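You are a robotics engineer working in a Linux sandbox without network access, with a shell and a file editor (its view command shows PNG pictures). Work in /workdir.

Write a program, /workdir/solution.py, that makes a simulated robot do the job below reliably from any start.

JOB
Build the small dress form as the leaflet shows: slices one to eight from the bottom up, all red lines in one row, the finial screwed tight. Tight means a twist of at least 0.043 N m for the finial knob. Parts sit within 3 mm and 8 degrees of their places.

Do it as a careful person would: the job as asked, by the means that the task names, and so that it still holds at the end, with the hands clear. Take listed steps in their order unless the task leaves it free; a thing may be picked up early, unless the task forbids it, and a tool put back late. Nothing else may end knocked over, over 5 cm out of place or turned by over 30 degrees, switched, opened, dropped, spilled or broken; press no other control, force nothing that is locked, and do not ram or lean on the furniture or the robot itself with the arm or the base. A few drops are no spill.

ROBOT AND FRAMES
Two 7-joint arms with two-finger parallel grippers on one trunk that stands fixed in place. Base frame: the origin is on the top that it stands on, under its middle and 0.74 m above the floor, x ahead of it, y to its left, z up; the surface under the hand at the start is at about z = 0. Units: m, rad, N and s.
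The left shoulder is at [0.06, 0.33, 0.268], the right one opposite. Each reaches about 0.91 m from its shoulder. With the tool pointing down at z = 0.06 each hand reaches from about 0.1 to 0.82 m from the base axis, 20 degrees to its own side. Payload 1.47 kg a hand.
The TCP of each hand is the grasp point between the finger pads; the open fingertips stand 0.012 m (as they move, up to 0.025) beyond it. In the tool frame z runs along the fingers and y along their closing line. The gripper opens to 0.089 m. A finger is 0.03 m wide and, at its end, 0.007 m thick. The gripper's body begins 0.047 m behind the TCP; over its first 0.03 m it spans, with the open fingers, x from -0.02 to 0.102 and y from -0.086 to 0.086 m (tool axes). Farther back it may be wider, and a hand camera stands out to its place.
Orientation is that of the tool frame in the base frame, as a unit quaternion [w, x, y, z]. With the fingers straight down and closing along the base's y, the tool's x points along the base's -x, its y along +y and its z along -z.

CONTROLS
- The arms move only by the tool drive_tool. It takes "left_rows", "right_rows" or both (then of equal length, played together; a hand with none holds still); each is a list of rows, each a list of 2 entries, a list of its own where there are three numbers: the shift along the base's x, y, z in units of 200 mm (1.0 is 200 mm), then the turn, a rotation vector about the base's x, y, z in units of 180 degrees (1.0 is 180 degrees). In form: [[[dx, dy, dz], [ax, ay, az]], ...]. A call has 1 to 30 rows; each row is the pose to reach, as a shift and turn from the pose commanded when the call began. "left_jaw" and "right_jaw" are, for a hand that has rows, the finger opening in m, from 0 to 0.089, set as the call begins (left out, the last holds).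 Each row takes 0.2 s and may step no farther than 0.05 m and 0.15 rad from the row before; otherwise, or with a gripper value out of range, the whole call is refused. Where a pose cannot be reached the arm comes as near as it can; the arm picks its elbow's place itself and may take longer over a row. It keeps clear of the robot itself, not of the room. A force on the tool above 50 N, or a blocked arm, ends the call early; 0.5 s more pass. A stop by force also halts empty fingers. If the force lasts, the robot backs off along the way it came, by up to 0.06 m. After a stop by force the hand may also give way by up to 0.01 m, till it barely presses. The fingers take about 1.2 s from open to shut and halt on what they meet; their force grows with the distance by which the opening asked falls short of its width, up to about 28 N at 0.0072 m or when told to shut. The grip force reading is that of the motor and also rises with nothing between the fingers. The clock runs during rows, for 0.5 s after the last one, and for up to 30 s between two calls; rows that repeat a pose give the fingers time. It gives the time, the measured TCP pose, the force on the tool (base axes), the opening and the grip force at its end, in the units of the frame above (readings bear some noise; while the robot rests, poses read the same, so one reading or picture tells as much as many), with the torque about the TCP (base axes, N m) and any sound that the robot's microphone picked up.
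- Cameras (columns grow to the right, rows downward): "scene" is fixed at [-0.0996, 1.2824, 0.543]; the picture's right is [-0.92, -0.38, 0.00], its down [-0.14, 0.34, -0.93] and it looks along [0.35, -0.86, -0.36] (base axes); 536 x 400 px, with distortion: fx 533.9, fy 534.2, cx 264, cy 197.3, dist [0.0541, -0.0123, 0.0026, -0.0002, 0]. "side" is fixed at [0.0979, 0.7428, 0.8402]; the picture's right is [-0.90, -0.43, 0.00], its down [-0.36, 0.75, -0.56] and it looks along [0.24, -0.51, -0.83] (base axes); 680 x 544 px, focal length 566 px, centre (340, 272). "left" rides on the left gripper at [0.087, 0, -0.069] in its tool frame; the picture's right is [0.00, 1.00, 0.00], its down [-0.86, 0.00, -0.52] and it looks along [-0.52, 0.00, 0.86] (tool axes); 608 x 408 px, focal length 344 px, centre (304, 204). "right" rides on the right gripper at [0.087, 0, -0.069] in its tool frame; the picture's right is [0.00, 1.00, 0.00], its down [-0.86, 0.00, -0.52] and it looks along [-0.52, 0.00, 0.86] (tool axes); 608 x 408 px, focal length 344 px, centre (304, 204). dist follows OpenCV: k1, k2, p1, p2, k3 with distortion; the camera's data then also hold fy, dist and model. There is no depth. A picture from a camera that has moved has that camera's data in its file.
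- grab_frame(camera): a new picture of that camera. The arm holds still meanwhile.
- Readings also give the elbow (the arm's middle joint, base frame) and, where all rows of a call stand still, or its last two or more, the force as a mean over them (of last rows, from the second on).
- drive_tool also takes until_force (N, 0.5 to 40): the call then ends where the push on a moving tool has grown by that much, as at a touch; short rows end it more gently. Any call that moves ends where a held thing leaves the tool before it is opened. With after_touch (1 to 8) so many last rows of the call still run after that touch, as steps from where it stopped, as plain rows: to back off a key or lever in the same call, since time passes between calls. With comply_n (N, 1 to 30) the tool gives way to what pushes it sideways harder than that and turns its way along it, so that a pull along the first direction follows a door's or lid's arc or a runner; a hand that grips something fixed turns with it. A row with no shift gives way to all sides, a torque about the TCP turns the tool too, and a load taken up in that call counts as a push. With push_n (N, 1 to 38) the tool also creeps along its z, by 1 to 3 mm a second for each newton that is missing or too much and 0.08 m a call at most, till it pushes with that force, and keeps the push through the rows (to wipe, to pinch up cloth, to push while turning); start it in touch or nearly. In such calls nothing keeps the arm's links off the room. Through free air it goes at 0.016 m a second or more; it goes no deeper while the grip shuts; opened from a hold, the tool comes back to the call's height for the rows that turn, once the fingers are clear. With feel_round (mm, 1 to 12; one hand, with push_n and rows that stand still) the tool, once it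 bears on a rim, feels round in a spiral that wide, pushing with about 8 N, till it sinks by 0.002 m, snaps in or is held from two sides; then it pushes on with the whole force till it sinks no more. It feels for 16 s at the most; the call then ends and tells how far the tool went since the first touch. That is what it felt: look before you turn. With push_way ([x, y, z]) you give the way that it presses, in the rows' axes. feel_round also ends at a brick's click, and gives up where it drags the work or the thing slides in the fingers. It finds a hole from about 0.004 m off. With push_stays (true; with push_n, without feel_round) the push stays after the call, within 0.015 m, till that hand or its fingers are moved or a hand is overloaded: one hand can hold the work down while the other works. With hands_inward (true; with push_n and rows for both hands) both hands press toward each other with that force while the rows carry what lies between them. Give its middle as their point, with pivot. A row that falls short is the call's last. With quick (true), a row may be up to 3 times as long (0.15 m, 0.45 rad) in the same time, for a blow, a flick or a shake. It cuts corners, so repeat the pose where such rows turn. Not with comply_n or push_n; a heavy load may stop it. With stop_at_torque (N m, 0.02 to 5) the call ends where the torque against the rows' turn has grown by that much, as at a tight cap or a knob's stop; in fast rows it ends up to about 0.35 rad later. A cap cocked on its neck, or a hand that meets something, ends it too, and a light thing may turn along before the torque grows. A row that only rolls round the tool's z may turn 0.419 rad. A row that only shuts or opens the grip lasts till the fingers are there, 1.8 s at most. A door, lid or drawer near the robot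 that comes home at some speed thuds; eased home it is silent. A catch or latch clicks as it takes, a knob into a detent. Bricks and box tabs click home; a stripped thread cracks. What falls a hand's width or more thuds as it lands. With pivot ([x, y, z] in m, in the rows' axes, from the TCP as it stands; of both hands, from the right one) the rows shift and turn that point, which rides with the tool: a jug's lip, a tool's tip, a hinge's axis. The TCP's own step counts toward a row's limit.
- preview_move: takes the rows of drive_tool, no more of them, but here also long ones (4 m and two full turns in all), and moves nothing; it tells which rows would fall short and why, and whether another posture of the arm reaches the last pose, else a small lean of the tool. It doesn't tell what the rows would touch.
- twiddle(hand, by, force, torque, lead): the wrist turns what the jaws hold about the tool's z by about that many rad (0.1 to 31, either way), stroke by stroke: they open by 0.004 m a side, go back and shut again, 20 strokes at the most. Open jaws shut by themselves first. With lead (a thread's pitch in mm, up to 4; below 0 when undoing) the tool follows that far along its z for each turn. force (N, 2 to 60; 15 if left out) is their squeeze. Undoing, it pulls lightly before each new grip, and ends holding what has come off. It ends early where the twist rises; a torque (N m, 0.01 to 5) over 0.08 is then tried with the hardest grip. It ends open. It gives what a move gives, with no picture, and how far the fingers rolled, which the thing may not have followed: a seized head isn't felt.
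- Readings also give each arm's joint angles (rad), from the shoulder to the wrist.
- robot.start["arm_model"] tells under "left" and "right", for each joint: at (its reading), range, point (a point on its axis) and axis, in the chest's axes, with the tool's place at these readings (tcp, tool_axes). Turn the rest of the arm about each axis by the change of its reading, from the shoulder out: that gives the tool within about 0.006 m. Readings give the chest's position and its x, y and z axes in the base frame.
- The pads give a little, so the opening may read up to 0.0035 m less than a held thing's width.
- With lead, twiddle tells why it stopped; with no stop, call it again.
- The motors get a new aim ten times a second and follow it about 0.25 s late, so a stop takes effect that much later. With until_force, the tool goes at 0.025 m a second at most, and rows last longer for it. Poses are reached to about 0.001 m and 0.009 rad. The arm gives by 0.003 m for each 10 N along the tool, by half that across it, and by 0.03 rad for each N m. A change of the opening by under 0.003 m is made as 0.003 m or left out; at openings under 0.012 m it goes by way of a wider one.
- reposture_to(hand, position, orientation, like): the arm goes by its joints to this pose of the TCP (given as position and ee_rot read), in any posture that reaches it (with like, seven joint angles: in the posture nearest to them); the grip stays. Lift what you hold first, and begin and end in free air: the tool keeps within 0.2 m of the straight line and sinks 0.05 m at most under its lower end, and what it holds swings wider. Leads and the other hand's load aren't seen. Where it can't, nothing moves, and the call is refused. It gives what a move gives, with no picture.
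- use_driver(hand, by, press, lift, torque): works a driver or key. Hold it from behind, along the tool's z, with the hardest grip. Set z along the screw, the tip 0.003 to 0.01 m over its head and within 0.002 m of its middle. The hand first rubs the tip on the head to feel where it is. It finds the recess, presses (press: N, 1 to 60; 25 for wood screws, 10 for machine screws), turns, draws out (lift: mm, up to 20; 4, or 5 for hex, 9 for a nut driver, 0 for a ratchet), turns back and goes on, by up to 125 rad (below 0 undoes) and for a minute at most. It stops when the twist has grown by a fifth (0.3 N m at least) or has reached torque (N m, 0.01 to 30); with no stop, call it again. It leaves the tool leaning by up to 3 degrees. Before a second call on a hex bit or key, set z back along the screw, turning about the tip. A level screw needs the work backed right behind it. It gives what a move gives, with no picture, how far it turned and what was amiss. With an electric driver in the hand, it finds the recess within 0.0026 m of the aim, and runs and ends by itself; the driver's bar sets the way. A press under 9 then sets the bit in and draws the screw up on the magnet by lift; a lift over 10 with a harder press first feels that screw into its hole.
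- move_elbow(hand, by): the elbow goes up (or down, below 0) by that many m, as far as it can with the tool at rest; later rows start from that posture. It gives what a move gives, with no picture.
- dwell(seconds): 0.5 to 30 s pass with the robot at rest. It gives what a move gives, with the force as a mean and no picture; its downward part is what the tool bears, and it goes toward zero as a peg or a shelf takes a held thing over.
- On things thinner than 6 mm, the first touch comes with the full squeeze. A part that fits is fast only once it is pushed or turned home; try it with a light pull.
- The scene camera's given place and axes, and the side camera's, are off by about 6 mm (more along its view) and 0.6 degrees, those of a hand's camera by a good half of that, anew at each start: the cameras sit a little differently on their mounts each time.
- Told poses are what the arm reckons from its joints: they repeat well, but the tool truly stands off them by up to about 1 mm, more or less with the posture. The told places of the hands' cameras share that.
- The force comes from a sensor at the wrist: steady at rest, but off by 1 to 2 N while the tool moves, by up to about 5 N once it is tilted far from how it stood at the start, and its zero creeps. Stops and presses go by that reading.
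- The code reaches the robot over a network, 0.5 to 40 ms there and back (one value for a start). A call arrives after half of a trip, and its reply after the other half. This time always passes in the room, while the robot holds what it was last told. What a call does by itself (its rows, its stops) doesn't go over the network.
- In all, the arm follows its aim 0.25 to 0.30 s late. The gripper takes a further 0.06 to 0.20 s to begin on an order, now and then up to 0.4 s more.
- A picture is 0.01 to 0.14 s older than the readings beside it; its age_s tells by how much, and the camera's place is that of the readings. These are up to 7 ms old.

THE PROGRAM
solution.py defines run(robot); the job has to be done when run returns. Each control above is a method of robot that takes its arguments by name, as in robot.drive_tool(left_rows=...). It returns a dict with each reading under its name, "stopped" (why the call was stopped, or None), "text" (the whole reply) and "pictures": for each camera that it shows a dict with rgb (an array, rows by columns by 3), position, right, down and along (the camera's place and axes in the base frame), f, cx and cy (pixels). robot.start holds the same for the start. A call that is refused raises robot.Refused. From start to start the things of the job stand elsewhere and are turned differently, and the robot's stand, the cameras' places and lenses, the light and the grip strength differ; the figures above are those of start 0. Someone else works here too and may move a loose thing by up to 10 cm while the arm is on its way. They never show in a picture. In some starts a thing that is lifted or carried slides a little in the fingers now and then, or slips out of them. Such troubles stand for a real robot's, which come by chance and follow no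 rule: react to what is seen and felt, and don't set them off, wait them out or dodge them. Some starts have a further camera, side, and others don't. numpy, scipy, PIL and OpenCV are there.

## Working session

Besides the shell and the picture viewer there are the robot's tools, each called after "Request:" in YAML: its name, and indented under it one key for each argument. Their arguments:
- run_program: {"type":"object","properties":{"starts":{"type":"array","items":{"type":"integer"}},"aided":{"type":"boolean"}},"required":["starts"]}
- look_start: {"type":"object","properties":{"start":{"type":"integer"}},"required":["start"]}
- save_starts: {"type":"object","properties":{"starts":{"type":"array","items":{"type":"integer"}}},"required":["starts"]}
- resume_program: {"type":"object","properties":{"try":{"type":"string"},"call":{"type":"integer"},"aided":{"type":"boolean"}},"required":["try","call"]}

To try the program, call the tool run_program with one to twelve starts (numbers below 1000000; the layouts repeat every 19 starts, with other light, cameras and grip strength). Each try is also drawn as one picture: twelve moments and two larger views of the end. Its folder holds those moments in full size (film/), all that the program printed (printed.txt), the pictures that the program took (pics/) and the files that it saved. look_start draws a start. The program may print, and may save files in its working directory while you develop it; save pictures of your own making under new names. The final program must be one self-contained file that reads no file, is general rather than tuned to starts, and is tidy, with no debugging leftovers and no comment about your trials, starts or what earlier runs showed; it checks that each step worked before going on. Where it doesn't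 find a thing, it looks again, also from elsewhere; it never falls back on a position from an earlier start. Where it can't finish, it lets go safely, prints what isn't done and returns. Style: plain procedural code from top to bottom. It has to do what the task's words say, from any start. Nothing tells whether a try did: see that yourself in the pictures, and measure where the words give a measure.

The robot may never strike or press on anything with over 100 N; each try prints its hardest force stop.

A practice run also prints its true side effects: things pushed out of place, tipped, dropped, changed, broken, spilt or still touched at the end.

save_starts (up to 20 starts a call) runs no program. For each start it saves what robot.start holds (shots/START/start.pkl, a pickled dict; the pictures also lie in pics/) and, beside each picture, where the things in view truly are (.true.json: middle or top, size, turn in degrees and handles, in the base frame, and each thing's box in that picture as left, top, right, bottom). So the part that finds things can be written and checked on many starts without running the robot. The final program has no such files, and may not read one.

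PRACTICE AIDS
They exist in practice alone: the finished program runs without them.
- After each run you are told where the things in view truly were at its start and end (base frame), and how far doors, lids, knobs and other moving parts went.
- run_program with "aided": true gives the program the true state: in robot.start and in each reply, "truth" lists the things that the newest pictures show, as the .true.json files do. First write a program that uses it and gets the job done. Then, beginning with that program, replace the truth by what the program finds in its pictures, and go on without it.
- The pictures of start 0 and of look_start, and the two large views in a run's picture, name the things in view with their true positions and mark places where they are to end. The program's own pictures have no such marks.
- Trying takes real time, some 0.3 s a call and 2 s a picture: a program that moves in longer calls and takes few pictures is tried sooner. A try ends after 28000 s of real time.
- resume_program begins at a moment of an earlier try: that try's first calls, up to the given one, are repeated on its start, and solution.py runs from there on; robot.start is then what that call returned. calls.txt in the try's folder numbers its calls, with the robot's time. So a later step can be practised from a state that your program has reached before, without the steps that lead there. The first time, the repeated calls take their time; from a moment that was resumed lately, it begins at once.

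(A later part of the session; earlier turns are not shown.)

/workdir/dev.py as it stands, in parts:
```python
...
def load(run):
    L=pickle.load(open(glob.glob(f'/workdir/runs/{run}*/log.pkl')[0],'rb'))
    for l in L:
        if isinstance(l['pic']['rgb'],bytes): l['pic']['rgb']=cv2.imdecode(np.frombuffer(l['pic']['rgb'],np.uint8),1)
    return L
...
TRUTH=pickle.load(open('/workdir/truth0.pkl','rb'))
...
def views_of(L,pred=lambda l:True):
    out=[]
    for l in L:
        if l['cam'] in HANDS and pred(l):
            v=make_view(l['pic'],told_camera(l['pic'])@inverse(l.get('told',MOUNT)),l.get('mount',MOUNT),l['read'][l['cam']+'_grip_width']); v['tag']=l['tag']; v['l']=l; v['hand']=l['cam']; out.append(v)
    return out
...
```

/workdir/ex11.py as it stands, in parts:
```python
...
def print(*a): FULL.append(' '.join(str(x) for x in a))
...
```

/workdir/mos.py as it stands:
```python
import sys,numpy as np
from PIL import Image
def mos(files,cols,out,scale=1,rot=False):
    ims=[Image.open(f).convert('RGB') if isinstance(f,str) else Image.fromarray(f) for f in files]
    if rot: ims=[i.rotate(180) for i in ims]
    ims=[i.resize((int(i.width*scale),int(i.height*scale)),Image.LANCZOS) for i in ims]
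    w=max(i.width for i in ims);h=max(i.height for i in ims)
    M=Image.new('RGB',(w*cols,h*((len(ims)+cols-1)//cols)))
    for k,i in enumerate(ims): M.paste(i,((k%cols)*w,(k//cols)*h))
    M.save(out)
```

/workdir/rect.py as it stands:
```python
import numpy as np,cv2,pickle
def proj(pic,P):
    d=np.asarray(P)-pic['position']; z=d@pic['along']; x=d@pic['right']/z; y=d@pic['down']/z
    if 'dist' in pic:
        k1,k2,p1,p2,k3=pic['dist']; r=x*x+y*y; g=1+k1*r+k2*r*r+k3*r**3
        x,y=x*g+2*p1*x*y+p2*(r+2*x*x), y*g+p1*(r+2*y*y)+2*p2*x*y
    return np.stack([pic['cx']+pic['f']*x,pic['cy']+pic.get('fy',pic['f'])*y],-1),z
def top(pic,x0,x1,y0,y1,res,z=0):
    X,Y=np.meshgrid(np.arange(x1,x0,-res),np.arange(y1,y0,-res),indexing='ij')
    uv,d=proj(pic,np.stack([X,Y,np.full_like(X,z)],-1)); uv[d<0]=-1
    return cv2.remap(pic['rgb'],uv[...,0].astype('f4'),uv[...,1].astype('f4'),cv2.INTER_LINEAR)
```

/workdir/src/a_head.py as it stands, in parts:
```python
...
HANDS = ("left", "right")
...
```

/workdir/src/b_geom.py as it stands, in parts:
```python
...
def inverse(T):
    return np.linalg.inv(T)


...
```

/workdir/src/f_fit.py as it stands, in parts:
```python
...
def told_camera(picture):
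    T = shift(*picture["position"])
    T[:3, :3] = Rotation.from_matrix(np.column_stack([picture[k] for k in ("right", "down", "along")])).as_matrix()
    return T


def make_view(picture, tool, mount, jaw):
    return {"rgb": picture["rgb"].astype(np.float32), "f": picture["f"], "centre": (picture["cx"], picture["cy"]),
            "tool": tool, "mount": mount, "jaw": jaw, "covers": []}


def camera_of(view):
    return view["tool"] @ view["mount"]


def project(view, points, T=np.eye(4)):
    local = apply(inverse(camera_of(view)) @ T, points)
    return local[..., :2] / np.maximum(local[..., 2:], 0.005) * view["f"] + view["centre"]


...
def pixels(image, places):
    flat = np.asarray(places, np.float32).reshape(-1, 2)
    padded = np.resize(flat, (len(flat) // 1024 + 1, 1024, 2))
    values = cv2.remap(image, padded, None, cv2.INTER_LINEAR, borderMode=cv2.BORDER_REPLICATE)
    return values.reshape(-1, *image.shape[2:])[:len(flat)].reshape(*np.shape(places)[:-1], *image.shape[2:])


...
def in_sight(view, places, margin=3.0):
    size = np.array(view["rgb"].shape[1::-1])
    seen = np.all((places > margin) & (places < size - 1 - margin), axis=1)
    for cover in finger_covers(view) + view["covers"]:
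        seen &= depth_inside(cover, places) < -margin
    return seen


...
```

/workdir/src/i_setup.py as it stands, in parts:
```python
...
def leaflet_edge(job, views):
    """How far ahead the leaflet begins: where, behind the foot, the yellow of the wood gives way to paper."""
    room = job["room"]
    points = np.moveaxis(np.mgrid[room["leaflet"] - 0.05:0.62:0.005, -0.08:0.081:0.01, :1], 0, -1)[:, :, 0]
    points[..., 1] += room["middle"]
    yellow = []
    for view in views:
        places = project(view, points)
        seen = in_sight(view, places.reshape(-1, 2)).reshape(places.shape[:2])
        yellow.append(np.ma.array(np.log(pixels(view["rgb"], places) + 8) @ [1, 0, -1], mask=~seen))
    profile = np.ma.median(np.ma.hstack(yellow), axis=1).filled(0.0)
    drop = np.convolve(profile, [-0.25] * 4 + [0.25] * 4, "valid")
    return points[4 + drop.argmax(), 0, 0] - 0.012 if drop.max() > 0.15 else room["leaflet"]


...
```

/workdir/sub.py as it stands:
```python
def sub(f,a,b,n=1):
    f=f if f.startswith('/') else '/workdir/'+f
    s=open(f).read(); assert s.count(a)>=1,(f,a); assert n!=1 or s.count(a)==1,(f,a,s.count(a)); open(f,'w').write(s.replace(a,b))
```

```bash
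cd /workdir && cat src/g_tumbled.py src/h_survey.py t33.py
```

```text
# ---------------------------------------------------------------- recognising a part that has tumbled

def attitudes(step, spins):
    """Rotations that point a part's z every way, about step apart, each spun round z in so many ways."""
    rank, spin = np.mgrid[:int(4 * np.pi / step ** 2), :spins].reshape(2, -1)
    slope, bearing = np.arccos(1 - 2 * rank / rank.max()), 2.4 * rank
    return Rotation.from_euler("ZYZ", np.column_stack([bearing, slope, 2 * np.pi * spin / spins - bearing])).as_matrix()


def resting_poses(view, name, anchor, places, floor, turns):
    """The part in each attitude on the floor, with its anchor where the view shows each of the places."""
    eye = camera_of(view)[:3, 3]
    rays = np.reshape(places, (-1, 1, 3)) - eye
    height = floor - (turns[:, 2] @ (MODELS[name]["vertices"] - anchor).T).min(1)
    poses = np.tile(np.eye(4), (len(rays), len(turns), 1, 1))
    poses[..., :3, :3] = turns
    poses[..., :3, 3] = eye + rays * (height[:, None] - eye[2]) / rays[..., 2:] - turns @ anchor
    return poses.reshape(-1, 4, 4)


def face_guesses(view, name, floor, allowed):
    """For each spot that may belong to a face of a slice or the plate, the poses that best explain it."""
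    eye, turns, guesses = camera_of(view)[:3, 3], attitudes(0.25, 36), []
    for side, mark in zip((1, -1), MODELS[name]["faces"]):
        places, matches = dark_spots(view, 0, 0.005, floor + 0.02, -np.sign(mark["colour"][0])), []
        for place in places[allowed(places)][:24]:
            facing = turns[side * turns[:, :, 2] @ unit(eye - place) > 0.55]
            near = place + np.mgrid[-1:2, -1:2, :1].reshape(3, -1).T * 0.0013
            poses = resting_poses(view, name, mark["anchor"], near, floor + 0.003, facing)
            scores = mark_score(view, mark, poses).reshape(len(near), -1)
            best = np.argsort(-scores.max(0))[:60]
            matches.append((scores.max(), poses[scores.argmax(0)[best] * len(facing) + best]))
        guesses += [poses for score, poses in sorted(matches, key=lambda match: -match[0])[:3] if score > 0.6]
    return guesses


def blob_guesses(view, name, floor, allowed):
    """For each patch that has the colour of a small round part, that part in all attitudes."""
    places, anchor = dark_spots(view, 2, 0.013, floor + 0.012), MODELS[name]["rise"] / 2 * UP
    disc = MODELS[name]["body"] * [0.6, 0.6, 0]
    return [resting_poses(view, name, anchor, place, floor, attitudes(0.28, 1)) for place in places[allowed(places)][:8]
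            if is_material(name, np.log(np.median(pixels(view["rgb"], project(view, place + disc)), 0) + 8))]


def lowest_point(name, T):
    return apply(T, MODELS[name]["vertices"])[:, 2].min()


def tumbled_likeness(view, name, T):
    """How clearly the view shows the part at this pose, whichever side it is seen from (about 0 to 2)."""
    sight = unit(apply(inverse(T), camera_of(view)[:3, 3]))[2]
    face = MODELS[name]["faces"][int(sight < 0)]
    mark = mark_score(view, face, T[None])[0] if face and abs(sight) > 0.4 else 0.6
    if name in LINED:
        return edge_score(view, name, T) + mark
    return edge_score(view, name, T) + max(figure(view, name, T) + (mark - 0.6) / 3, mark - 0.4)    # a face may shine


def is_convincing(name, score):
    return score > (1.25 if name in LINED else 1.02)


def fit_freely(views, name, T):
    """Fits a part in any attitude to the views, from near T: (likeness, pose)."""
    fits, slack = [], [0.008, 0.008, 0.008, 0.2, 0.2, 0.2 if MODELS[name]["period"] else 1e-5]
    for spin in (0, 0.52, 1.05) if name == "stem" else (0,):
        fit, _ = refine(views, name, T @ turn(0, 0, spin), slack, (8, 7, 6, 5, 4, 3, 2, 2))
        score = np.mean([tumbled_likeness(view, name, fit) for view in views])
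        fits.append((score if lowest_point(name, fit) > -0.003 else 0.0, fit))
    return best_of(fits)


def tumbled_guesses(views, name, floor, allowed):
    """For each place at which the first view seems to show the part, the best (likeness, pose) over all views."""
    guesses = []
    for poses in (face_guesses if name in LINED else blob_guesses)(views[0], name, floor, allowed):
        found = [[best_shift(view, name, T, 0.004 if name in LINED else 0.01) for view in views] for T in poses]
        scores = np.array([np.mean([score for score, _ in shifted]) for shifted in found])
        starts, most = [], 8 if MODELS[name]["period"] else 40
        for k in np.argsort(-scores)[:np.sum(scores > max(0.25, 0.7 * scores.max()))]:
            if len(starts) < most and all(np.linalg.norm(rotvec(inverse(T) @ poses[k])) > 0.45 for T in starts):
                starts.append(np.mean([T for _, T in found[k]], 0))
        guesses += [best_of([fit_freely(views, name, T) for T in starts])] if starts else []
    return sorted(guesses, key=lambda guess: -guess[0])


def likeliest_pose(views, name, guess):
    """The pose, in any attitude and near the guess, that best explains some close views: (likeness, pose)."""
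    place, floor = middle_of(name, guess), max(lowest_point(name, guess), 0.0)
    fits = [fit_freely(views, name, search(views[0], name, guess, 0.006))]
    for k in range(len(views)):
        fits += tumbled_guesses(views[k:] + views[:k], name, floor,
                                lambda places: np.hypot(*(places - place)[:, :2].T) < 0.035)
    score, T = best_of(fits)
    if name == "finial" and is_convincing(name, score):    # it is so round that every attitude has to be tried
        middle = MODELS[name]["rise"] / 2 * UP
        poses = resting_poses(views[0], name, middle, apply(T, middle), 0.0, attitudes(0.3, 1))
        fits += [fit_freely(views, name, shift(*apply(T - pose, middle)) @ pose) for pose in poses]
    return best_of(fits)


def is_tumbled(name, T):
    return tilt_of(T) > (1.9 if name in LINED else 0.6)


def settled(name, T):
    """A measured pose made exact: flat if the part stands on the table or a tray, with y level if it has rolled."""
    x, y, _ = apply(T, MODELS[name]["rise"] * UP)
    floor = TRAY * (T[2, 3] > TRAY / 2)
    if tilt_of(T) < (0.04 if name in LINED else 0.4 if name == "finial" else 0.17):
        return upright(x, y, floor if abs(T[2, 3] - floor) < 0.004 else T[2, 3], yaw_of(T))
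    return T @ turn(0, 0, np.arctan2(-T[2, 1], -T[2, 0])) if is_tumbled(name, T) and name not in LINED else T


# ---------------------------------------------------------------- looking round

def fixed_balls(job):
    """What stands on the table and may hide a part: the arms' columns, the camera stand and the form."""
    columns = [arm["balls"][arm["link"] == 0] for arm in job["arm"].values()]
    return np.vstack([*columns, pedestal_balls()[:20], form_balls(job)])


def on_open_table(job, places):
    """Which places lie on the table, clear of the robot, the leaflet and the form."""
    aside, ahead = places[:, 1] - job["room"]["middle"], job["room"]["leaflet"] - places[:, 0]
    free = ball_gaps(places[:, None], 0.012, fixed_balls(job)) > 0
    return free & (places[:, 0] > -0.05) & (ahead > np.where(np.abs(aside) < 0.25, -0.01, -0.15)) & (aside > -0.68)


def anywhere(job):
    """A test that allows all places on the table, those by the form too."""
    return lambda places: on_open_table({**job, "form": None}, places)


def table_spots(job, x, y, reach_x, reach_y):
    """A grid of places round (x, y) at which a part might stand."""
    spots = np.mgrid[x - reach_x:x + reach_x:0.025, y - reach_y:y + reach_y:0.025, 0.02:0.021].reshape(3, -1).T
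    return spots[on_open_table(job, spots)]


def spots_shown(job, hand, tool, spots, distance):
    """Which spots the hand's camera would show well from this pose."""
    view = {**job["lens"][hand], "tool": tool, "mount": job["mount"][hand], "jaw": jaw_of(job, hand), "covers": []}
    eye, balls = camera_of(view)[:3, 3], fixed_balls(job)
    rays = spots - eye
    length = np.linalg.norm(rays, axis=1)
    shown = in_sight(view, project(view, spots), 0.035 * view["f"] / distance)
    shown &= (length < 1.25 * distance) & (rays[:, 2] < -0.72 * length)
    along = np.clip(unit(rays) @ (balls[:, :3] - eye).T, 0, length[:, None] - 0.02)
    passing = np.linalg.norm(eye + along[..., None] * unit(rays)[:, None] - balls[:, :3], axis=2)
    return shown & np.all(passing > np.minimum(balls[:, 3] + 0.01, cdist(spots, balls[:, :3]) - 0.005), axis=1)


def views_over(job, hand, spots, distance):
    """Moves the hand from one vantage to the next till its camera has shown the spots, and yields each view."""
    rng, tools = job["chance"], []
    for spot in spots[rng.integers(0, len(spots), 120)] if len(spots) else ():
        inward = job["arm"][hand]["point"][0] - spot
        tool = pointing_down(*spot, np.arctan2(inward[1], inward[0]) + rng.uniform(-1.9, 1.9), rng.uniform(-0.3, 0.3))
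        camera = tool @ job["mount"][hand]
        tools.append(shift(*(spot - apply(camera, [0, -0.12 * distance, distance]))) @ tool)
    if not tools:
        return
    Q, gaps = postures(job, hand, np.array(tools)[:, None])
    tools, Q = np.array(tools)[gaps > 0.015], Q[gaps > 0.015]
    shown = np.array([spots_shown(job, hand, tool, spots, distance) for tool in tools]).reshape(len(tools), len(spots))
    while shown.sum(1).max(initial=0) > min(2, len(spots) // 4):
        best = np.argmax(shown.sum(1) / (4 + np.abs(Q - joints(job, hand)).max(1)))
        if travel(job, hand, tools[best], Q[best]):
            yield look(job, hand)
            shown[:, shown[best]] = False
        shown[best] = False


def hands_near(job, y):
    return HANDS if y > job["room"]["middle"] else HANDS[::-1]


def views_round(job, T, height=0.0, distance=0.27):
    """Yields views of the table at some height: round the pose T if there is one, then all over."""
    middle = job["room"]["middle"]
    areas = [] if T is None else [(hand, T[0, 3], T[1, 3], 0.125, 0.125) for hand in hands_near(job, T[1, 3])]
    for reach_x, reach_y in ((0.26, 0.22), (0.36, 0.34)):
        areas += [(hand, 0.26, middle + side * reach_y, reach_x, reach_y) for hand, side in zip(HANDS[::-1], (-1, 1))]
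    for hand, *area in areas:
        park(job, other_hand(hand))
        yield from views_over(job, hand, table_spots(job, *area) + height * UP, distance)


def loose_parts(job):
    return ORDER[ORDER.index(job["top"]) + 1:]


def seat_of(job, name):
    return job["form"] @ shift(0, 0, SEATS[name])


def whereabouts(job):
    """The likeliest pose of each loose part that has been seen, and the view of it. No two share a place."""
    found = {}
    for _, name, T, view in sorted(job["sightings"], key=lambda sighting: -sighting[0]):
        if name not in found and all(np.linalg.norm((T - other)[:2, 3]) > 0.018 for other, _ in found.values()):
            found[name] = T, view
    return found


def forget(job, name):
    job["sightings"] = [sighting for sighting in job["sightings"] if sighting[1] != name]


def remember(job, name, T, view):
    """Notes a part's pose as surer than all earlier sightings."""
    forget(job, name)
    job["sightings"].append((2.0 + job["now"]["time"], name, T, view))


def note_parts(job, view):
    job["sightings"] += recognise(view, loose_parts(job), 0.003, lambda places: on_open_table(job, places))


def survey(job):
    """Looks over the table till all loose parts have been seen."""
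    for view in views_round(job, None):
        note_parts(job, view)
        if set(loose_parts(job)) <= set(whereabouts(job)):
            break


def close_views(job, place):
    """Up to three views of a place from close by and from different sides, the steepest first."""
    tools = np.array([pointing_down(*place, yaw, lean) @ shift(-0.02, 0, -back)
                      for yaw in np.arange(12) * np.pi / 6 for lean in (0.3, 0, -0.3) for back in (0.11, 0.17, 0.24)])
    views = []
    for hand in hands_near(job, place[1]):
        if len(views) < 2:
            park(job, other_hand(hand))
            set_jaw(job, hand, 0.02)
            Q, gaps = postures(job, hand, tools[:, None])
            eyes = (tools @ job["mount"][hand])[:, :3, 3] - place
            merit = unit(eyes)[:, 2] - 3 * np.linalg.norm(eyes, axis=1) - 0.01 * np.abs(Q - joints(job, hand)).max(1)
            for k in np.argsort(-merit):
                novel = all(unit(eyes[k]) @ unit(camera_of(view)[:3, 3] - place) < 0.84 for view in views)
                if len(views) < 3 and novel and gaps[k] > 0.005 \
                        and spots_shown(job, hand, tools[k], place[None], 0.3)[0] and travel(job, hand, tools[k], Q[k]):
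                    views.append(look(job, hand))
    return views


def examine(job, name, guess):
    """Looks closely where a part seems to be, and notes it if it is there, whichever way up. True if it is."""
    views = close_views(job, middle_of(name, guess))
    if len(views) < 2:
        return False
    score, T = likeliest_pose(views, name, guess)
    seated = sits_right(job, name, T) and min(edge_score(view, name, T) for view in views) > 0.42
    if not (is_convincing(name, score) or seated) or is_taken(job, name, T):
        return False
    remember(job, name, settled(name, T), views[0])
    return True


def is_taken(job, name, T):
    """Whether another part is known to be where this one would be."""
    others = [middle_of(other, pose) for other, (pose, _) in whereabouts(job).items() if other != name]
    others += [middle_of(other, seat_of(job, other)) for other in ORDER[:ORDER.index(job["top"]) + 1]]
    return cdist([middle_of(name, T)], others).min() < 0.011


def find_part(job, name, last):
    """Looks for a part that is missing: round its last place, all over the table and on the form. True if found."""
    seat, examined = seat_of(job, name), []
    if last is not None and np.linalg.norm((last - seat)[:2, 3]) < 0.06 and examine(job, name, seat):
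        return True
    for view in views_round(job, last):
        note_parts(job, view)
        guesses = [T for other, (T, _) in whereabouts(job).items() if other == name]
        guesses += [T for score, T in tumbled_guesses([view], name, 0.003, anywhere(job)) if is_convincing(name, score)]
        forget(job, name)
        for T in guesses:
            place = middle_of(name, T)
            if not is_taken(job, name, T) and all(np.linalg.norm(place - other) > 0.02 for other in examined):
                examined.append(place)
                if examine(job, name, T):
                    return True
    return examine(job, name, seat)


def find_form(job):
    """Looks for the foot, or for the highest slice on it. True if found."""
    name = "foot" if SEATS[job["top"]] < SEATS["slice 1"] else min(job["top"], "slice 8", key=ORDER.index)
    start = shift(0.3, 0.06, 0) if job["form"] is None else job["form"]
    for view in views_round(job, start, SEATS[name], 0.36 - 0.6 * SEATS[name]):
        found = recognise(view, [name], SEATS[name], anywhere(job))
        if found:
            T = best_of(found)[2]
            job["form"] = upright(T[0, 3], T[1, 3], 0, yaw_of(T))
            return True
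    return False
from dev import *
st=pickle.load(open('runs/049_start169/st_stem.pkl','rb'))
def view_file(f,hand):
    p=json.load(open(f[:-3]+'json')); p['rgb']=cv2.imread(f)[...,::-1]
    return make_view(p,told_camera(p)@inverse(st['told mount'][hand]),st['mount'][hand],0.02)
V=[view_file(f'runs/048_start169/pics/{n}_right.png','right') for n in (128,130,132)]
G=[view_file(f'runs/048_start169/pics/{n}_left.png','left') for n in (119,121,123)]
al=lambda p:np.hypot(p[:,0]-0.254,p[:,1]-0.088)<0.04
ims=[]
for v in G+V:
    g=tumbled_guesses([v],'stem',0.003,al); print([(round(s,2),T[:3,3].round(3),np.degrees(tilt_of(T)).round()) for s,T in g])
    if g: guess=g[0][1]
s,T=likeliest_pose(V,'stem',guess); print(s,T[:3,3],np.degrees(tilt_of(T)),lowest_point('stem',T))
for v in V:
    print(edge_score(v,'stem',T),figure(v,'stem',T),tumbled_likeness(v,'stem',T)); ims.append(draw(v,outline(v,MODELS['stem'],T),400,50))
mos(ims,3,'v/a.png')
```

```bash
cd /workdir && cat > t34.py <<'E'
from dev import *
print(TRUTH[0]['dress form leaflet'])
for f in sorted(glob.glob('runs/04[1379]_start*/st_stem.pkl')):
    st=pickle.load(open(f,'rb')); n=int(f.split('start')[1].split('/')[0]); t=TRUTH[n%19]
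    lf=t['dress form leaflet']; c=lf.get('centre',lf.get('middle'))
    print(f[5:17],'lay',n%19,'est %.3f true %.3f err %.3f'%(st['room']['leaflet'],c[0]-0.105,st['room']['leaflet']-c[0]+0.105),'foot %.3f'%t['dress form foot']['centre'][0],'d %.3f'%(c[0]-0.105-t['dress form foot']['centre'][0]),'dy %.3f'%(c[1]-st['room']['middle']), 'yaw',lf.get('yaw'))
E
OMP_NUM_THREADS=1 python3 t34.py
```

```text
{'name': 'dress form leaflet', 'centre': [0.581, 0.117, 0.133], 'size': [0.42, 0.193, 0.265], 'yaw': -89.0, 'tilt': 0, 'foot_top_z': [0.0, 0.265], 'box': [0, 85, 227, 407]}
041_start118 lay 4 est 0.516 true 0.514 err 0.002 foot 0.278 d 0.236 dy 0.047 yaw -94.0
041_start128 lay 14 est 0.426 true 0.424 err 0.002 foot 0.254 d 0.170 dy -0.015 yaw -89.0
041_start129 lay 15 est 0.520 true 0.520 err 0.000 foot 0.345 d 0.175 dy -0.045 yaw -89.0
041_start130 lay 16 est 0.514 true 0.512 err 0.002 foot 0.316 d 0.196 dy 0.009 yaw -91.0
041_start131 lay 17 est 0.465 true 0.461 err 0.004 foot 0.333 d 0.128 dy 0.004 yaw -90.0
041_start132 lay 18 est 0.528 true 0.527 err 0.001 foot 0.363 d 0.164 dy 0.039 yaw -91.0
041_start133 lay 0 est 0.475 true 0.476 err -0.001 foot 0.338 d 0.138 dy -0.043 yaw -89.0
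041_start134 lay 1 est 0.511 true 0.511 err 0.000 foot 0.283 d 0.228 dy 0.027 yaw -89.0
041_start135 lay 2 est 0.520 true 0.517 err 0.003 foot 0.378 d 0.139 dy 0.033 yaw -90.0
041_start136 lay 3 est 0.576 true 0.473 err 0.103 foot 0.245 d 0.228 dy 0.005 yaw -90.0
041_start137 lay 4 est 0.511 true 0.514 err -0.003 foot 0.278 d 0.236 dy 0.044 yaw -94.0
041_start138 lay 5 est 0.516 true 0.515 err 0.001 foot 0.292 d 0.223 dy 0.000 yaw -89.0
043_start139 lay 6 est 0.466 true 0.466 err 0.000 foot 0.227 d 0.239 dy -0.018 yaw -87.0
043_start140 lay 7 est 0.416 true 0.415 err 0.001 foot 0.214 d 0.201 dy -0.005 yaw -90.0
043_start141 lay 8 est 0.525 true 0.525 err -0.000 foot 0.364 d 0.161 dy -0.004 yaw -89.0
043_start142 lay 9 est 0.416 true 0.416 err -0.000 foot 0.276 d 0.140 dy -0.005 yaw -90.0
043_start143 lay 10 est 0.518 true 0.513 err 0.005 foot 0.388 d 0.125 dy 0.013 yaw -86.0
043_start144 lay 11 est 0.515 true 0.513 err 0.002 foot 0.330 d 0.183 dy 0.033 yaw -92.0
043_start145 lay 12 est 0.511 true 0.511 err -0.000 foot 0.351 d 0.160 dy -0.024 yaw -87.0
043_start146 lay 13 est 0.521 true 0.521 err 0.000 foot 0.351 d 0.170 dy -0.002 yaw -90.0
043_start147 lay 14 est 0.426 true 0.424 err 0.002 foot 0.254 d 0.170 dy -0.016 yaw -89.0
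043_start148 lay 15 est 0.517 true 0.520 err -0.003 foot 0.345 d 0.175 dy -0.042 yaw -89.0
043_start149 lay 16 est 0.510 true 0.512 err -0.002 foot 0.316 d 0.196 dy 0.006 yaw -91.0
043_start150 lay 17 est 0.462 true 0.461 err 0.001 foot 0.333 d 0.128 dy -0.001 yaw -90.0
047_start151 lay 18 est 0.530 true 0.527 err 0.003 foot 0.363 d 0.164 dy 0.036 yaw -91.0
047_start152 lay 0 est 0.475 true 0.476 err -0.001 foot 0.338 d 0.138 dy -0.049 yaw -89.0
047_start153 lay 1 est 0.516 true 0.511 err 0.005 foot 0.283 d 0.228 dy 0.028 yaw -89.0
047_start154 lay 2 est 0.518 true 0.517 err 0.001 foot 0.378 d 0.139 dy 0.035 yaw -90.0
047_start155 lay 3 est 0.476 true 0.473 err 0.003 foot 0.245 d 0.228 dy -0.002 yaw -90.0
047_start156 lay 4 est 0.516 true 0.514 err 0.002 foot 0.278 d 0.236 dy 0.042 yaw -94.0
047_start157 lay 5 est 0.517 true 0.515 err 0.002 foot 0.292 d 0.223 dy 0.003 yaw -89.0
047_start158 lay 6 est 0.466 true 0.466 err 0.000 foot 0.227 d 0.239 dy -0.019 yaw -87.0
047_start159 lay 7 est 0.416 true 0.415 err 0.001 foot 0.214 d 0.201 dy -0.009 yaw -90.0
047_start160 lay 8 est 0.527 true 0.525 err 0.002 foot 0.364 d 0.161 dy -0.005 yaw -89.0
047_start161 lay 9 est 0.416 true 0.416 err -0.000 foot 0.276 d 0.140 dy -0.009 yaw -90.0
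047_start162 lay 10 est 0.515 true 0.513 err 0.002 foot 0.388 d 0.125 dy 0.017 yaw -86.0
049_start164 lay 12 est 0.514 true 0.511 err 0.003 foot 0.351 d 0.160 dy -0.017 yaw -87.0
049_start169 lay 17 est 0.463 true 0.461 err 0.002 foot 0.333 d 0.128 dy 0.000 yaw -90.0
049_start173 lay 2 est 0.517 true 0.517 err 0.000 foot 0.378 d 0.139 dy 0.032 yaw -90.0
049_start174 lay 3 est 0.566 true 0.473 err 0.093 foot 0.245 d 0.228 dy 0.006 yaw -90.0
```

```bash
cd /workdir && cat > t35.py <<'E'
from dev import *
import matplotlib; matplotlib.use('Agg'); import matplotlib.pyplot as plt
out={}
for f in sorted(glob.glob('runs/04[1379]_start*/st_stem.pkl')):
    run=f.split('/')[1]
    st=pickle.load(open(f,'rb')); n=int(f.split('start')[1].split('/')[0]); t=TRUTH[n%19]
    L=load(run)
    for hand in HANDS:
        V=[v for v in views_of(L,lambda l:l['tag'].startswith('calibrate') and l['cam']==hand)]
        V=[{**v,'mount':st['mount'][hand]} for v in V][-8:]
        points = np.moveaxis(np.mgrid[0.36:0.62:0.005, -0.08:0.081:0.01, :1], 0, -1)[:, :, 0]
        points[..., 1] += st['room']['middle']
        cols=[];seens=[]
        for view in V:
            places = project(view, points)
            seens.append(in_sight(view, places.reshape(-1, 2)).reshape(places.shape[:2]))
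            cols.append(pixels(view['rgb'],places))
        out[run,hand]=dict(x=points[:,0,0],cols=np.array(cols),seen=np.array(seens),true=t['dress form leaflet']['centre'][0]-0.105,foot=t['dress form foot']['centre'][0],eyes=[camera_of(v)[:3,3] for v in V])
pickle.dump(out,open('leaf.pkl','wb'))
E
OMP_NUM_THREADS=1 python3 t35.py 2>&1 | tail -5; cat > t36.py <<'E'
import pickle,numpy as np,cv2
D=pickle.load(open('leaf.pkl','rb'))
np.set_printoptions(linewidth=250,precision=2,suppress=True)
for k,d in D.items():
    if k[0] in('041_start136','049_start174','047_start155'):
        y=np.ma.array(np.log(d['cols']+8)@[1,0,-1],mask=~d['seen'])
        p=np.ma.median(np.ma.hstack(list(y)),axis=1).filled(0)
        print(k,d['true']); print(p); print(d['seen'].sum((0,2)))
E
python3 t36.py
```

```text
Traceback (most recent call last):
  File "/workdir/t35.py", line 2, in <module>
    import matplotlib; matplotlib.use('Agg'); import matplotlib.pyplot as plt
    ^^^^^^^^^^^^^^^^^
ModuleNotFoundError: No module named 'matplotlib'Traceback (most recent call last):
  File "/workdir/t36.py", line 2, in <module>
    D=pickle.load(open('leaf.pkl','rb'))
                  ~~~~^^^^^^^^^^^^^^^^^
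FileNotFoundError: [Errno 2] No such file or directory: 'leaf.pkl'
```

```bash
cd /workdir && sed -i '/matplotlib/d' t35.py && OMP_NUM_THREADS=1 python3 t35.py 2>&1 | tail -5; python3 t36.py
```

```text
('041_start136', 'left') 0.473
[0.52 0.49 0.48 0.48 0.47 0.48 0.51 0.55 0.6  0.6  0.6  0.58 0.54 0.51 0.5  0.5  0.53 0.58 0.61 0.6  0.57 0.54 0.53 0.54 0.57 0.25 0.12 0.11 0.15 0.14 0.21 0.17 0.13 0.11 0.08 0.09 0.08 0.09 0.08 0.09 0.08 0.09 0.09 0.09 0.1  0.1  0.11 0.11 0.11
 0.11 0.1  0.11]
[80 75 74 74 70 67 66 63 61 59 56 53 51 50 48 49 49 50 49 51 51 51 50 49 47 45 42 34 32 30 28 25 25 24 22 22 21 21 18 18 18 17 15 14 14 14 13 13 13 13 12 12]
('041_start136', 'right') 0.473
[0.48 0.46 0.45 0.45 0.44 0.45 0.47 0.5  0.53 0.53 0.53 0.52 0.5  0.46 0.45 0.45 0.47 0.51 0.54 0.54 0.51 0.47 0.46 0.47 0.49 0.24 0.07 0.07 0.09 0.09 0.08 0.08 0.09 0.09 0.01 0.02 0.02 0.01 0.01 0.01 0.05 0.08 0.35 0.48 0.48 0.42 0.   0.   0.
 0.   0.   0.  ]
[86 82 80 76 75 70 68 66 64 60 59 56 54 54 51 51 52 52 50 50 50 50 48 47 44 42 35 32 29 25 21 21 19 17 15 14 14 11 10  8  8  5  4  2  2  2  0  0  0  0  0  0]
('047_start155', 'left') 0.473
[0.53 0.5  0.49 0.49 0.49 0.5  0.52 0.56 0.59 0.59 0.59 0.58 0.54 0.52 0.5  0.51 0.54 0.59 0.61 0.59 0.55 0.52 0.52 0.54 0.56 0.16 0.14 0.13 0.16 0.15 0.22 0.15 0.14 0.13 0.13 0.13 0.13 0.13 0.13 0.13 0.13 0.13 0.13 0.13 0.13 0.13 0.13 0.13 0.13
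 0.14 0.13 0.14]
[75 74 74 70 67 65 64 61 59 55 54 53 51 51 51 51 50 50 51 51 50 50 48 45 42 40 32 30 27 25 24 23 23 22 22 19 19 19 17 16 15 15 14 14 14 14 13 13 13 13 12 12]
('047_start155', 'right') 0.473
[0.58 0.54 0.53 0.53 0.53 0.54 0.56 0.6  0.63 0.63 0.64 0.63 0.59 0.56 0.55 0.55 0.58 0.63 0.66 0.63 0.6  0.57 0.56 0.58 0.6  0.22 0.18 0.17 0.17 0.17 0.22 0.17 0.17 0.16 0.16 0.16 0.17 0.16 0.16 0.14 0.14 0.15 0.23 0.24 0.   0.   0.   0.   0.
 0.   0.   0.  ]
[74 71 70 66 66 62 59 58 55 53 53 51 50 50 50 50 51 50 50 50 50 46 44 43 40 31 28 26 21 20 19 17 16 15 13 12  9  8  8  5  4  2  2  2  0  0  0  0  0  0  0  0]
('049_start174', 'left') 0.473
[0.46 0.43 0.4  0.41 0.41 0.43 0.47 0.52 0.55 0.56 0.55 0.54 0.51 0.48 0.46 0.47 0.49 0.54 0.57 0.56 0.53 0.5  0.49 0.5  0.53 0.18 0.08 0.07 0.1  0.06 0.16 0.16 0.09 0.05 0.05 0.04 0.04 0.04 0.05 0.05 0.05 0.05 0.05 0.06 0.06 0.06 0.06 0.06 0.07
 0.07 0.07 0.07]
[76 73 73 67 64 63 61 57 57 53 50 50 50 49 49 51 50 50 51 51 50 50 48 46 42 35 33 31 28 25 24 24 21 21 20 19 18 17 17 15 14 14 14 13 13 13 13 12 12 12 12 11]
('049_start174', 'right') 0.473
[0.48 0.45 0.44 0.44 0.44 0.45 0.46 0.49 0.53 0.54 0.54 0.52 0.5  0.46 0.45 0.46 0.48 0.52 0.55 0.54 0.52 0.48 0.46 0.48 0.5  0.12 0.07 0.07 0.08 0.07 0.11 0.08 0.08 0.09 0.05 0.05 0.05 0.04 0.04 0.04 0.6  0.45 0.47 0.   0.   0.   0.   0.   0.
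 0.   0.   0.  ]
[79 77 75 73 70 67 65 62 61 59 57 55 52 50 50 49 50 50 50 49 49 47 43 42 34 31 28 25 21 20 17 17 15 14 11 10 10  8  6  4  3  2  2  0  0  0  0  0  0  0  0  0]
```

```bash
cd /workdir && cat > t36.py <<'E'
import pickle,numpy as np,cv2
D=pickle.load(open('leaf.pkl','rb'))
np.set_printoptions(linewidth=250,precision=2,suppress=True)
errs=[]
for k,d in D.items():
    y=np.ma.array(np.log(d['cols']+8)@[1,0,-1],mask=~d['seen'])
    Y=np.ma.hstack(list(y))
    p=np.where(Y.count(1)>=8,np.ma.median(Y,axis=1).filled(0),0)
    i0=np.searchsorted(d['x'],max(0.36,d['foot']+0.07)); x=d['x'][i0:]; p=p[i0:]
    drop=np.convolve(p,[-0.25]*4+[0.25]*4,'valid')
    first=np.argmax(drop>0.6*drop.max()); j=first+drop[first:first+5].argmax()
    e=x[4+j]-0.012-d['true']
    it=np.searchsorted(x,d['true']+0.012)-4
    errs.append((e,drop[j],drop.max(),drop[:max(1,j-4)].max(),Y.count(1)[i0+4+j]))
errs=np.array(errs); print(errs.min(0).round(3),errs.max(0).round(3)); print(np.sort(errs[:,1])[:8],np.sort(errs[:,3])[-8:], np.sort(errs[:,4])[:8]); print((errs[:,3]/errs[:,2]).max(),(errs[:,1]/errs[:,2]).min())
E
python3 t36.py | cat; python3 - <<'E'
import re
print(open('/workdir/runs/049_start174/full.txt').read().count('force'))
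E
```

```text
[-0.    0.33  0.33  0.02 28.  ] [ 0.01  0.49  0.49  0.14 81.  ]
[0.33 0.33 0.33 0.35 0.35 0.35 0.35 0.35] [0.1  0.1  0.1  0.1  0.12 0.13 0.13 0.14] [28. 29. 30. 30. 31. 31. 31. 31.]
0.3386862262352622 1.0
15
```

```bash
cd /workdir && python3 - <<'E'
from sub import sub
sub('src/i_setup.py','''    profile = np.ma.median(np.ma.hstack(yellow), axis=1).filled(0.0)
    drop = np.convolve(profile, [-0.25] * 4 + [0.25] * 4, "valid")
    return points[4 + drop.argmax(), 0, 0] - 0.012 if drop.max() > 0.15 else room["leaflet"]
''','''    yellow = np.ma.hstack(yellow)
    profile = np.ma.median(yellow, axis=1).filled(0.0) * (yellow.count(1) >= 8)
    drop = np.convolve(profile, [-0.25] * 4 + [0.25] * 4, "valid")
    first = np.argmax(drop > 0.6 * drop.max())
    return points[4 + first + drop[first:first + 5].argmax(), 0, 0] - 0.012 if drop.max() > 0.2 else room["leaflet"]
''')
E
head -60 runs/048_start164/calls.txt | cut -c1-160; cat runs/048_start164/printed.txt; cat runs/048_start173/printed.txt; ls runs/048_start164/pics | head -60 | tr '\n' ' '
```

```text
1 1.8 s drive_tool
2 3.5 s drive_tool
3 6.6 s reposture_to
4 7.9 s reposture_to
5 8.0 s grab_frame
6 11.1 s reposture_to
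7 13.9 s reposture_to
8 13.9 s grab_frame
9 15.8 s reposture_to
10 15.9 s grab_frame
11 17.7 s reposture_to
12 17.7 s grab_frame
13 19.4 s reposture_to
14 19.4 s grab_frame
15 20.9 s reposture_to
16 20.9 s grab_frame
17 22.7 s reposture_to
18 22.7 s grab_frame
19 24.4 s reposture_to
20 24.5 s grab_frame
21 26.6 s reposture_to
22 26.6 s grab_frame
23 31.1 s reposture_to
24 34.6 s reposture_to
25 34.6 s grab_frame
26 36.3 s reposture_to
27 36.4 s grab_frame
28 37.8 s reposture_to
29 37.9 s grab_frame
30 39.6 s reposture_to
31 39.7 s grab_frame
32 41.4 s reposture_to
33 41.4 s grab_frame
34 43.2 s reposture_to
35 43.2 s grab_frame
36 45.1 s reposture_to
37 45.1 s grab_frame
38 47.0 s reposture_to
39 49.0 s reposture_to
40 49.1 s grab_frame
41 52.1 s reposture_to
42 53.9 s reposture_to
43 53.9 s grab_frame
44 56.8 s reposture_to
45 56.9 s grab_frame
46 58.8 s reposture_to
47 58.8 s grab_frame
48 61.6 s reposture_to
49 61.7 s grab_frame
50 63.9 s reposture_to
51 63.9 s grab_frame
52 66.0 s reposture_to
53 66.1 s grab_frame
54 68.9 s reposture_to
55 68.9 s grab_frame
56 71.7 s reposture_to
57 71.7 s grab_frame
58 75.2 s reposture_to
59 79.0 s reposture_to
60 80.5 s reposture_to
The dress form is built and its finial is tight.
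The dress form is built and its finial is tight.
000_left.json 000_left.png 000_right.json 000_right.png 000_scene.json 000_scene.png 000_side.json 000_side.png 006_right.json 006_right.png 010_left.json 010_left.png 012_left.json 012_left.png 014_left.json 014_left.png 017_left.json 017_left.png 019_left.json 019_left.png 021_left.json 021_left.png 024_left.json 024_left.png 026_left.json 026_left.png 030_right.json 030_right.png 033_right.json 033_right.png 035_right.json 035_right.png 037_right.json 037_right.png 040_right.json 040_right.png 042_right.json 042_right.png 044_right.json 044_right.png 048_right.json 048_right.png 052_right.json 052_right.png 054_right.json 054_right.png 057_right.json 057_right.png 059_right.json 059_right.png 062_right.json 062_right.png 064_right.json 064_right.png 067_right.json 067_right.png 069_right.json 069_right.png 075_right.json 075_right.png 
```

```bash
cd /workdir && cat > t37.py <<'E'
from dev import *
for n in (164,173):
    st=pickle.load(open(f'runs/049_start{n}/st_stem.pkl','rb'))
    fs=sorted(glob.glob(f'runs/048_start{n}/pics/*_left.png')+glob.glob(f'runs/048_start{n}/pics/*_right.png'),key=lambda f:int(os.path.basename(f).split('_')[0]))
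    print([os.path.basename(f)[:-4] for f in fs[:24]])
    def vf(f):
        hand=f.split('_')[-1][:-4]
        p=json.load(open(f[:-3]+'json')); p['rgb']=cv2.imread(f)[...,::-1]
        return make_view(p,told_camera(p)@inverse(st['told mount'][hand]),st['mount'][hand],0.02)
    fs=[f for f in fs if '/000_' not in f]
    i=[k for k,f in enumerate(fs) if 'left' in f][0]
    left=[f for f in fs[i:i+8] if 'left' in f]; right=fs[i+len(left):i+len(left)+8]
    room={'leaflet':max(0.41,st['form'][0,3]+0.12),'middle':st['room']['middle']}
    for group in left,right:
        views=[vf(f) for f in group]
        points = np.moveaxis(np.mgrid[room["leaflet"] - 0.05:0.62:0.005, -0.08:0.081:0.01, :1], 0, -1)[:, :, 0]
        points[..., 1] += room["middle"]
        yellow = []
        for view in views:
            places = project(view, points)
            seen = in_sight(view, places.reshape(-1, 2)).reshape(places.shape[:2])
            yellow.append(np.ma.array(np.log(pixels(view["rgb"], places) + 8) @ [1, 0, -1], mask=~seen))
        profile = np.ma.median(np.ma.hstack(yellow), axis=1).filled(0.0)
        drop = np.convolve(profile, [-0.25] * 4 + [0.25] * 4, "valid")
        old=points[4 + drop.argmax(), 0, 0] - 0.012
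        print(n,'old',old,'new',leaflet_edge({'room':room},views),'true',TRUTH[n%19]['dress form leaflet']['centre'][0]-0.105)
        room['leaflet']=old
E
OMP_NUM_THREADS=1 python3 t37.py; grep -v -E "s (drive_tool|grab_frame|reposture_to)$" runs/048_start164/calls.txt | head -20; grep -i -E "stop|force" runs/049_start174/full.txt | head -20
```

```text
['000_left', '000_right', '006_right', '010_left', '012_left', '014_left', '017_left', '019_left', '021_left', '024_left', '026_left', '030_right', '033_right', '035_right', '037_right', '040_right', '042_right', '044_right', '048_right', '052_right', '054_right', '057_right', '059_right', '062_right']
164 old 0.5090547408536171 new 0.5090547408536171 true 0.511
164 old 0.5120547408536171 new 0.5120547408536171 true 0.511
['000_left', '000_right', '006_right', '010_left', '012_left', '014_left', '017_left', '019_left', '021_left', '024_left', '026_left', '030_right', '033_right', '035_right', '037_right', '039_right', '042_right', '044_right', '048_right', '050_right', '053_right', '055_right', '058_right', '060_right']
173 old 0.5208923775290603 new 0.5208923775290603 true 0.517
173 old 0.5188923775290603 new 0.5188923775290603 true 0.517
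365 489.4 s twiddle
367 532.8 s twiddle
369 557.7 s twiddle
371 599.7 s twiddle
373 624.1 s twiddle
375 666.3 s twiddle
377 684.2 s twiddle
   ! 87 t114 drive_tool stopped in row 14 (right hand): the force on the tool changed by as much as was asked
   ! 105 t137 drive_tool stopped in row 17 (right hand): the force on the tool changed by as much as was asked
   ! 125 t165 drive_tool stopped in row 19 (left hand): the force on the tool changed by as much as was asked
   ! 144 t188 drive_tool stopped in row 17 (left hand): the force on the tool changed by as much as was asked
   ! 192 t248 drive_tool stopped in row 11 (left hand): the force on the tool changed by as much as was asked
   ! 201 t258 drive_tool stopped in row 16 (left hand): the force on the tool changed by as much as was asked
   ! 247 t315 drive_tool stopped in row 11 (left hand): the force on the tool changed by as much as was asked
   ! 255 t324 drive_tool stopped in row 17 (left hand): the force on the tool changed by as much as was asked
   ! 296 t378 drive_tool stopped in row 15 (left hand): the force on the tool changed by as much as was asked
   ! 382 t484 drive_tool stopped in row 12 (left hand): the force on the tool changed by as much as was asked
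   ! 385 t487 drive_tool stopped in row 8 (left hand): the force on the tool changed by as much as was asked
   ! 388 t491 drive_tool stopped in row 8 (left hand): the force on the tool changed by as much as was asked
   ! 391 t495 drive_tool stopped in row 8 (left hand): the force on the tool changed by as much as was asked
   ! 394 t499 drive_tool stopped in row 10 (left hand): the force on the tool changed by as much as was asked
   ! 418 t531 drive_tool stopped in row 14 (right hand): the force on the tool changed by as much as was asked
   ! 424 t541 reposture_to the left wrist leant on something, up to 21 N|stops so far: 1|stopped (left hand): the arm was blocked; the commanded pose is now the measured one
   ! 432 t551 reposture_to the left wrist leant on something, up to 64 N|hardest press of base, trunk or arm so far: 52 N|stops so far: 2|stopped (left hand): the arm was blocked (hand on something outside); the commanded pose is now the measured one
   ! 433 t552 reposture_to the left wrist leant on something, up to 33 N|hardest press of base, trunk or arm so far: 52 N|stops so far: 3|stopped (left hand): the arm was blocked (hand on something outside); the commanded pose is now the measured one
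   ! 434 t553 reposture_to the left wrist leant on something, up to 53 N|hardest press of base, trunk or arm so far: 52 N|stops so far: 4|stopped (left hand): the arm was blocked (hand on something outside); the commanded pose is now the measured one
   ! 456 t780 twiddle hardest press of base, trunk or arm so far: 52 N|stops so far: 4|fingers rolled: 0.471|strokes: 2|stopped: the twist at the wrist rose to the torque asked for
```

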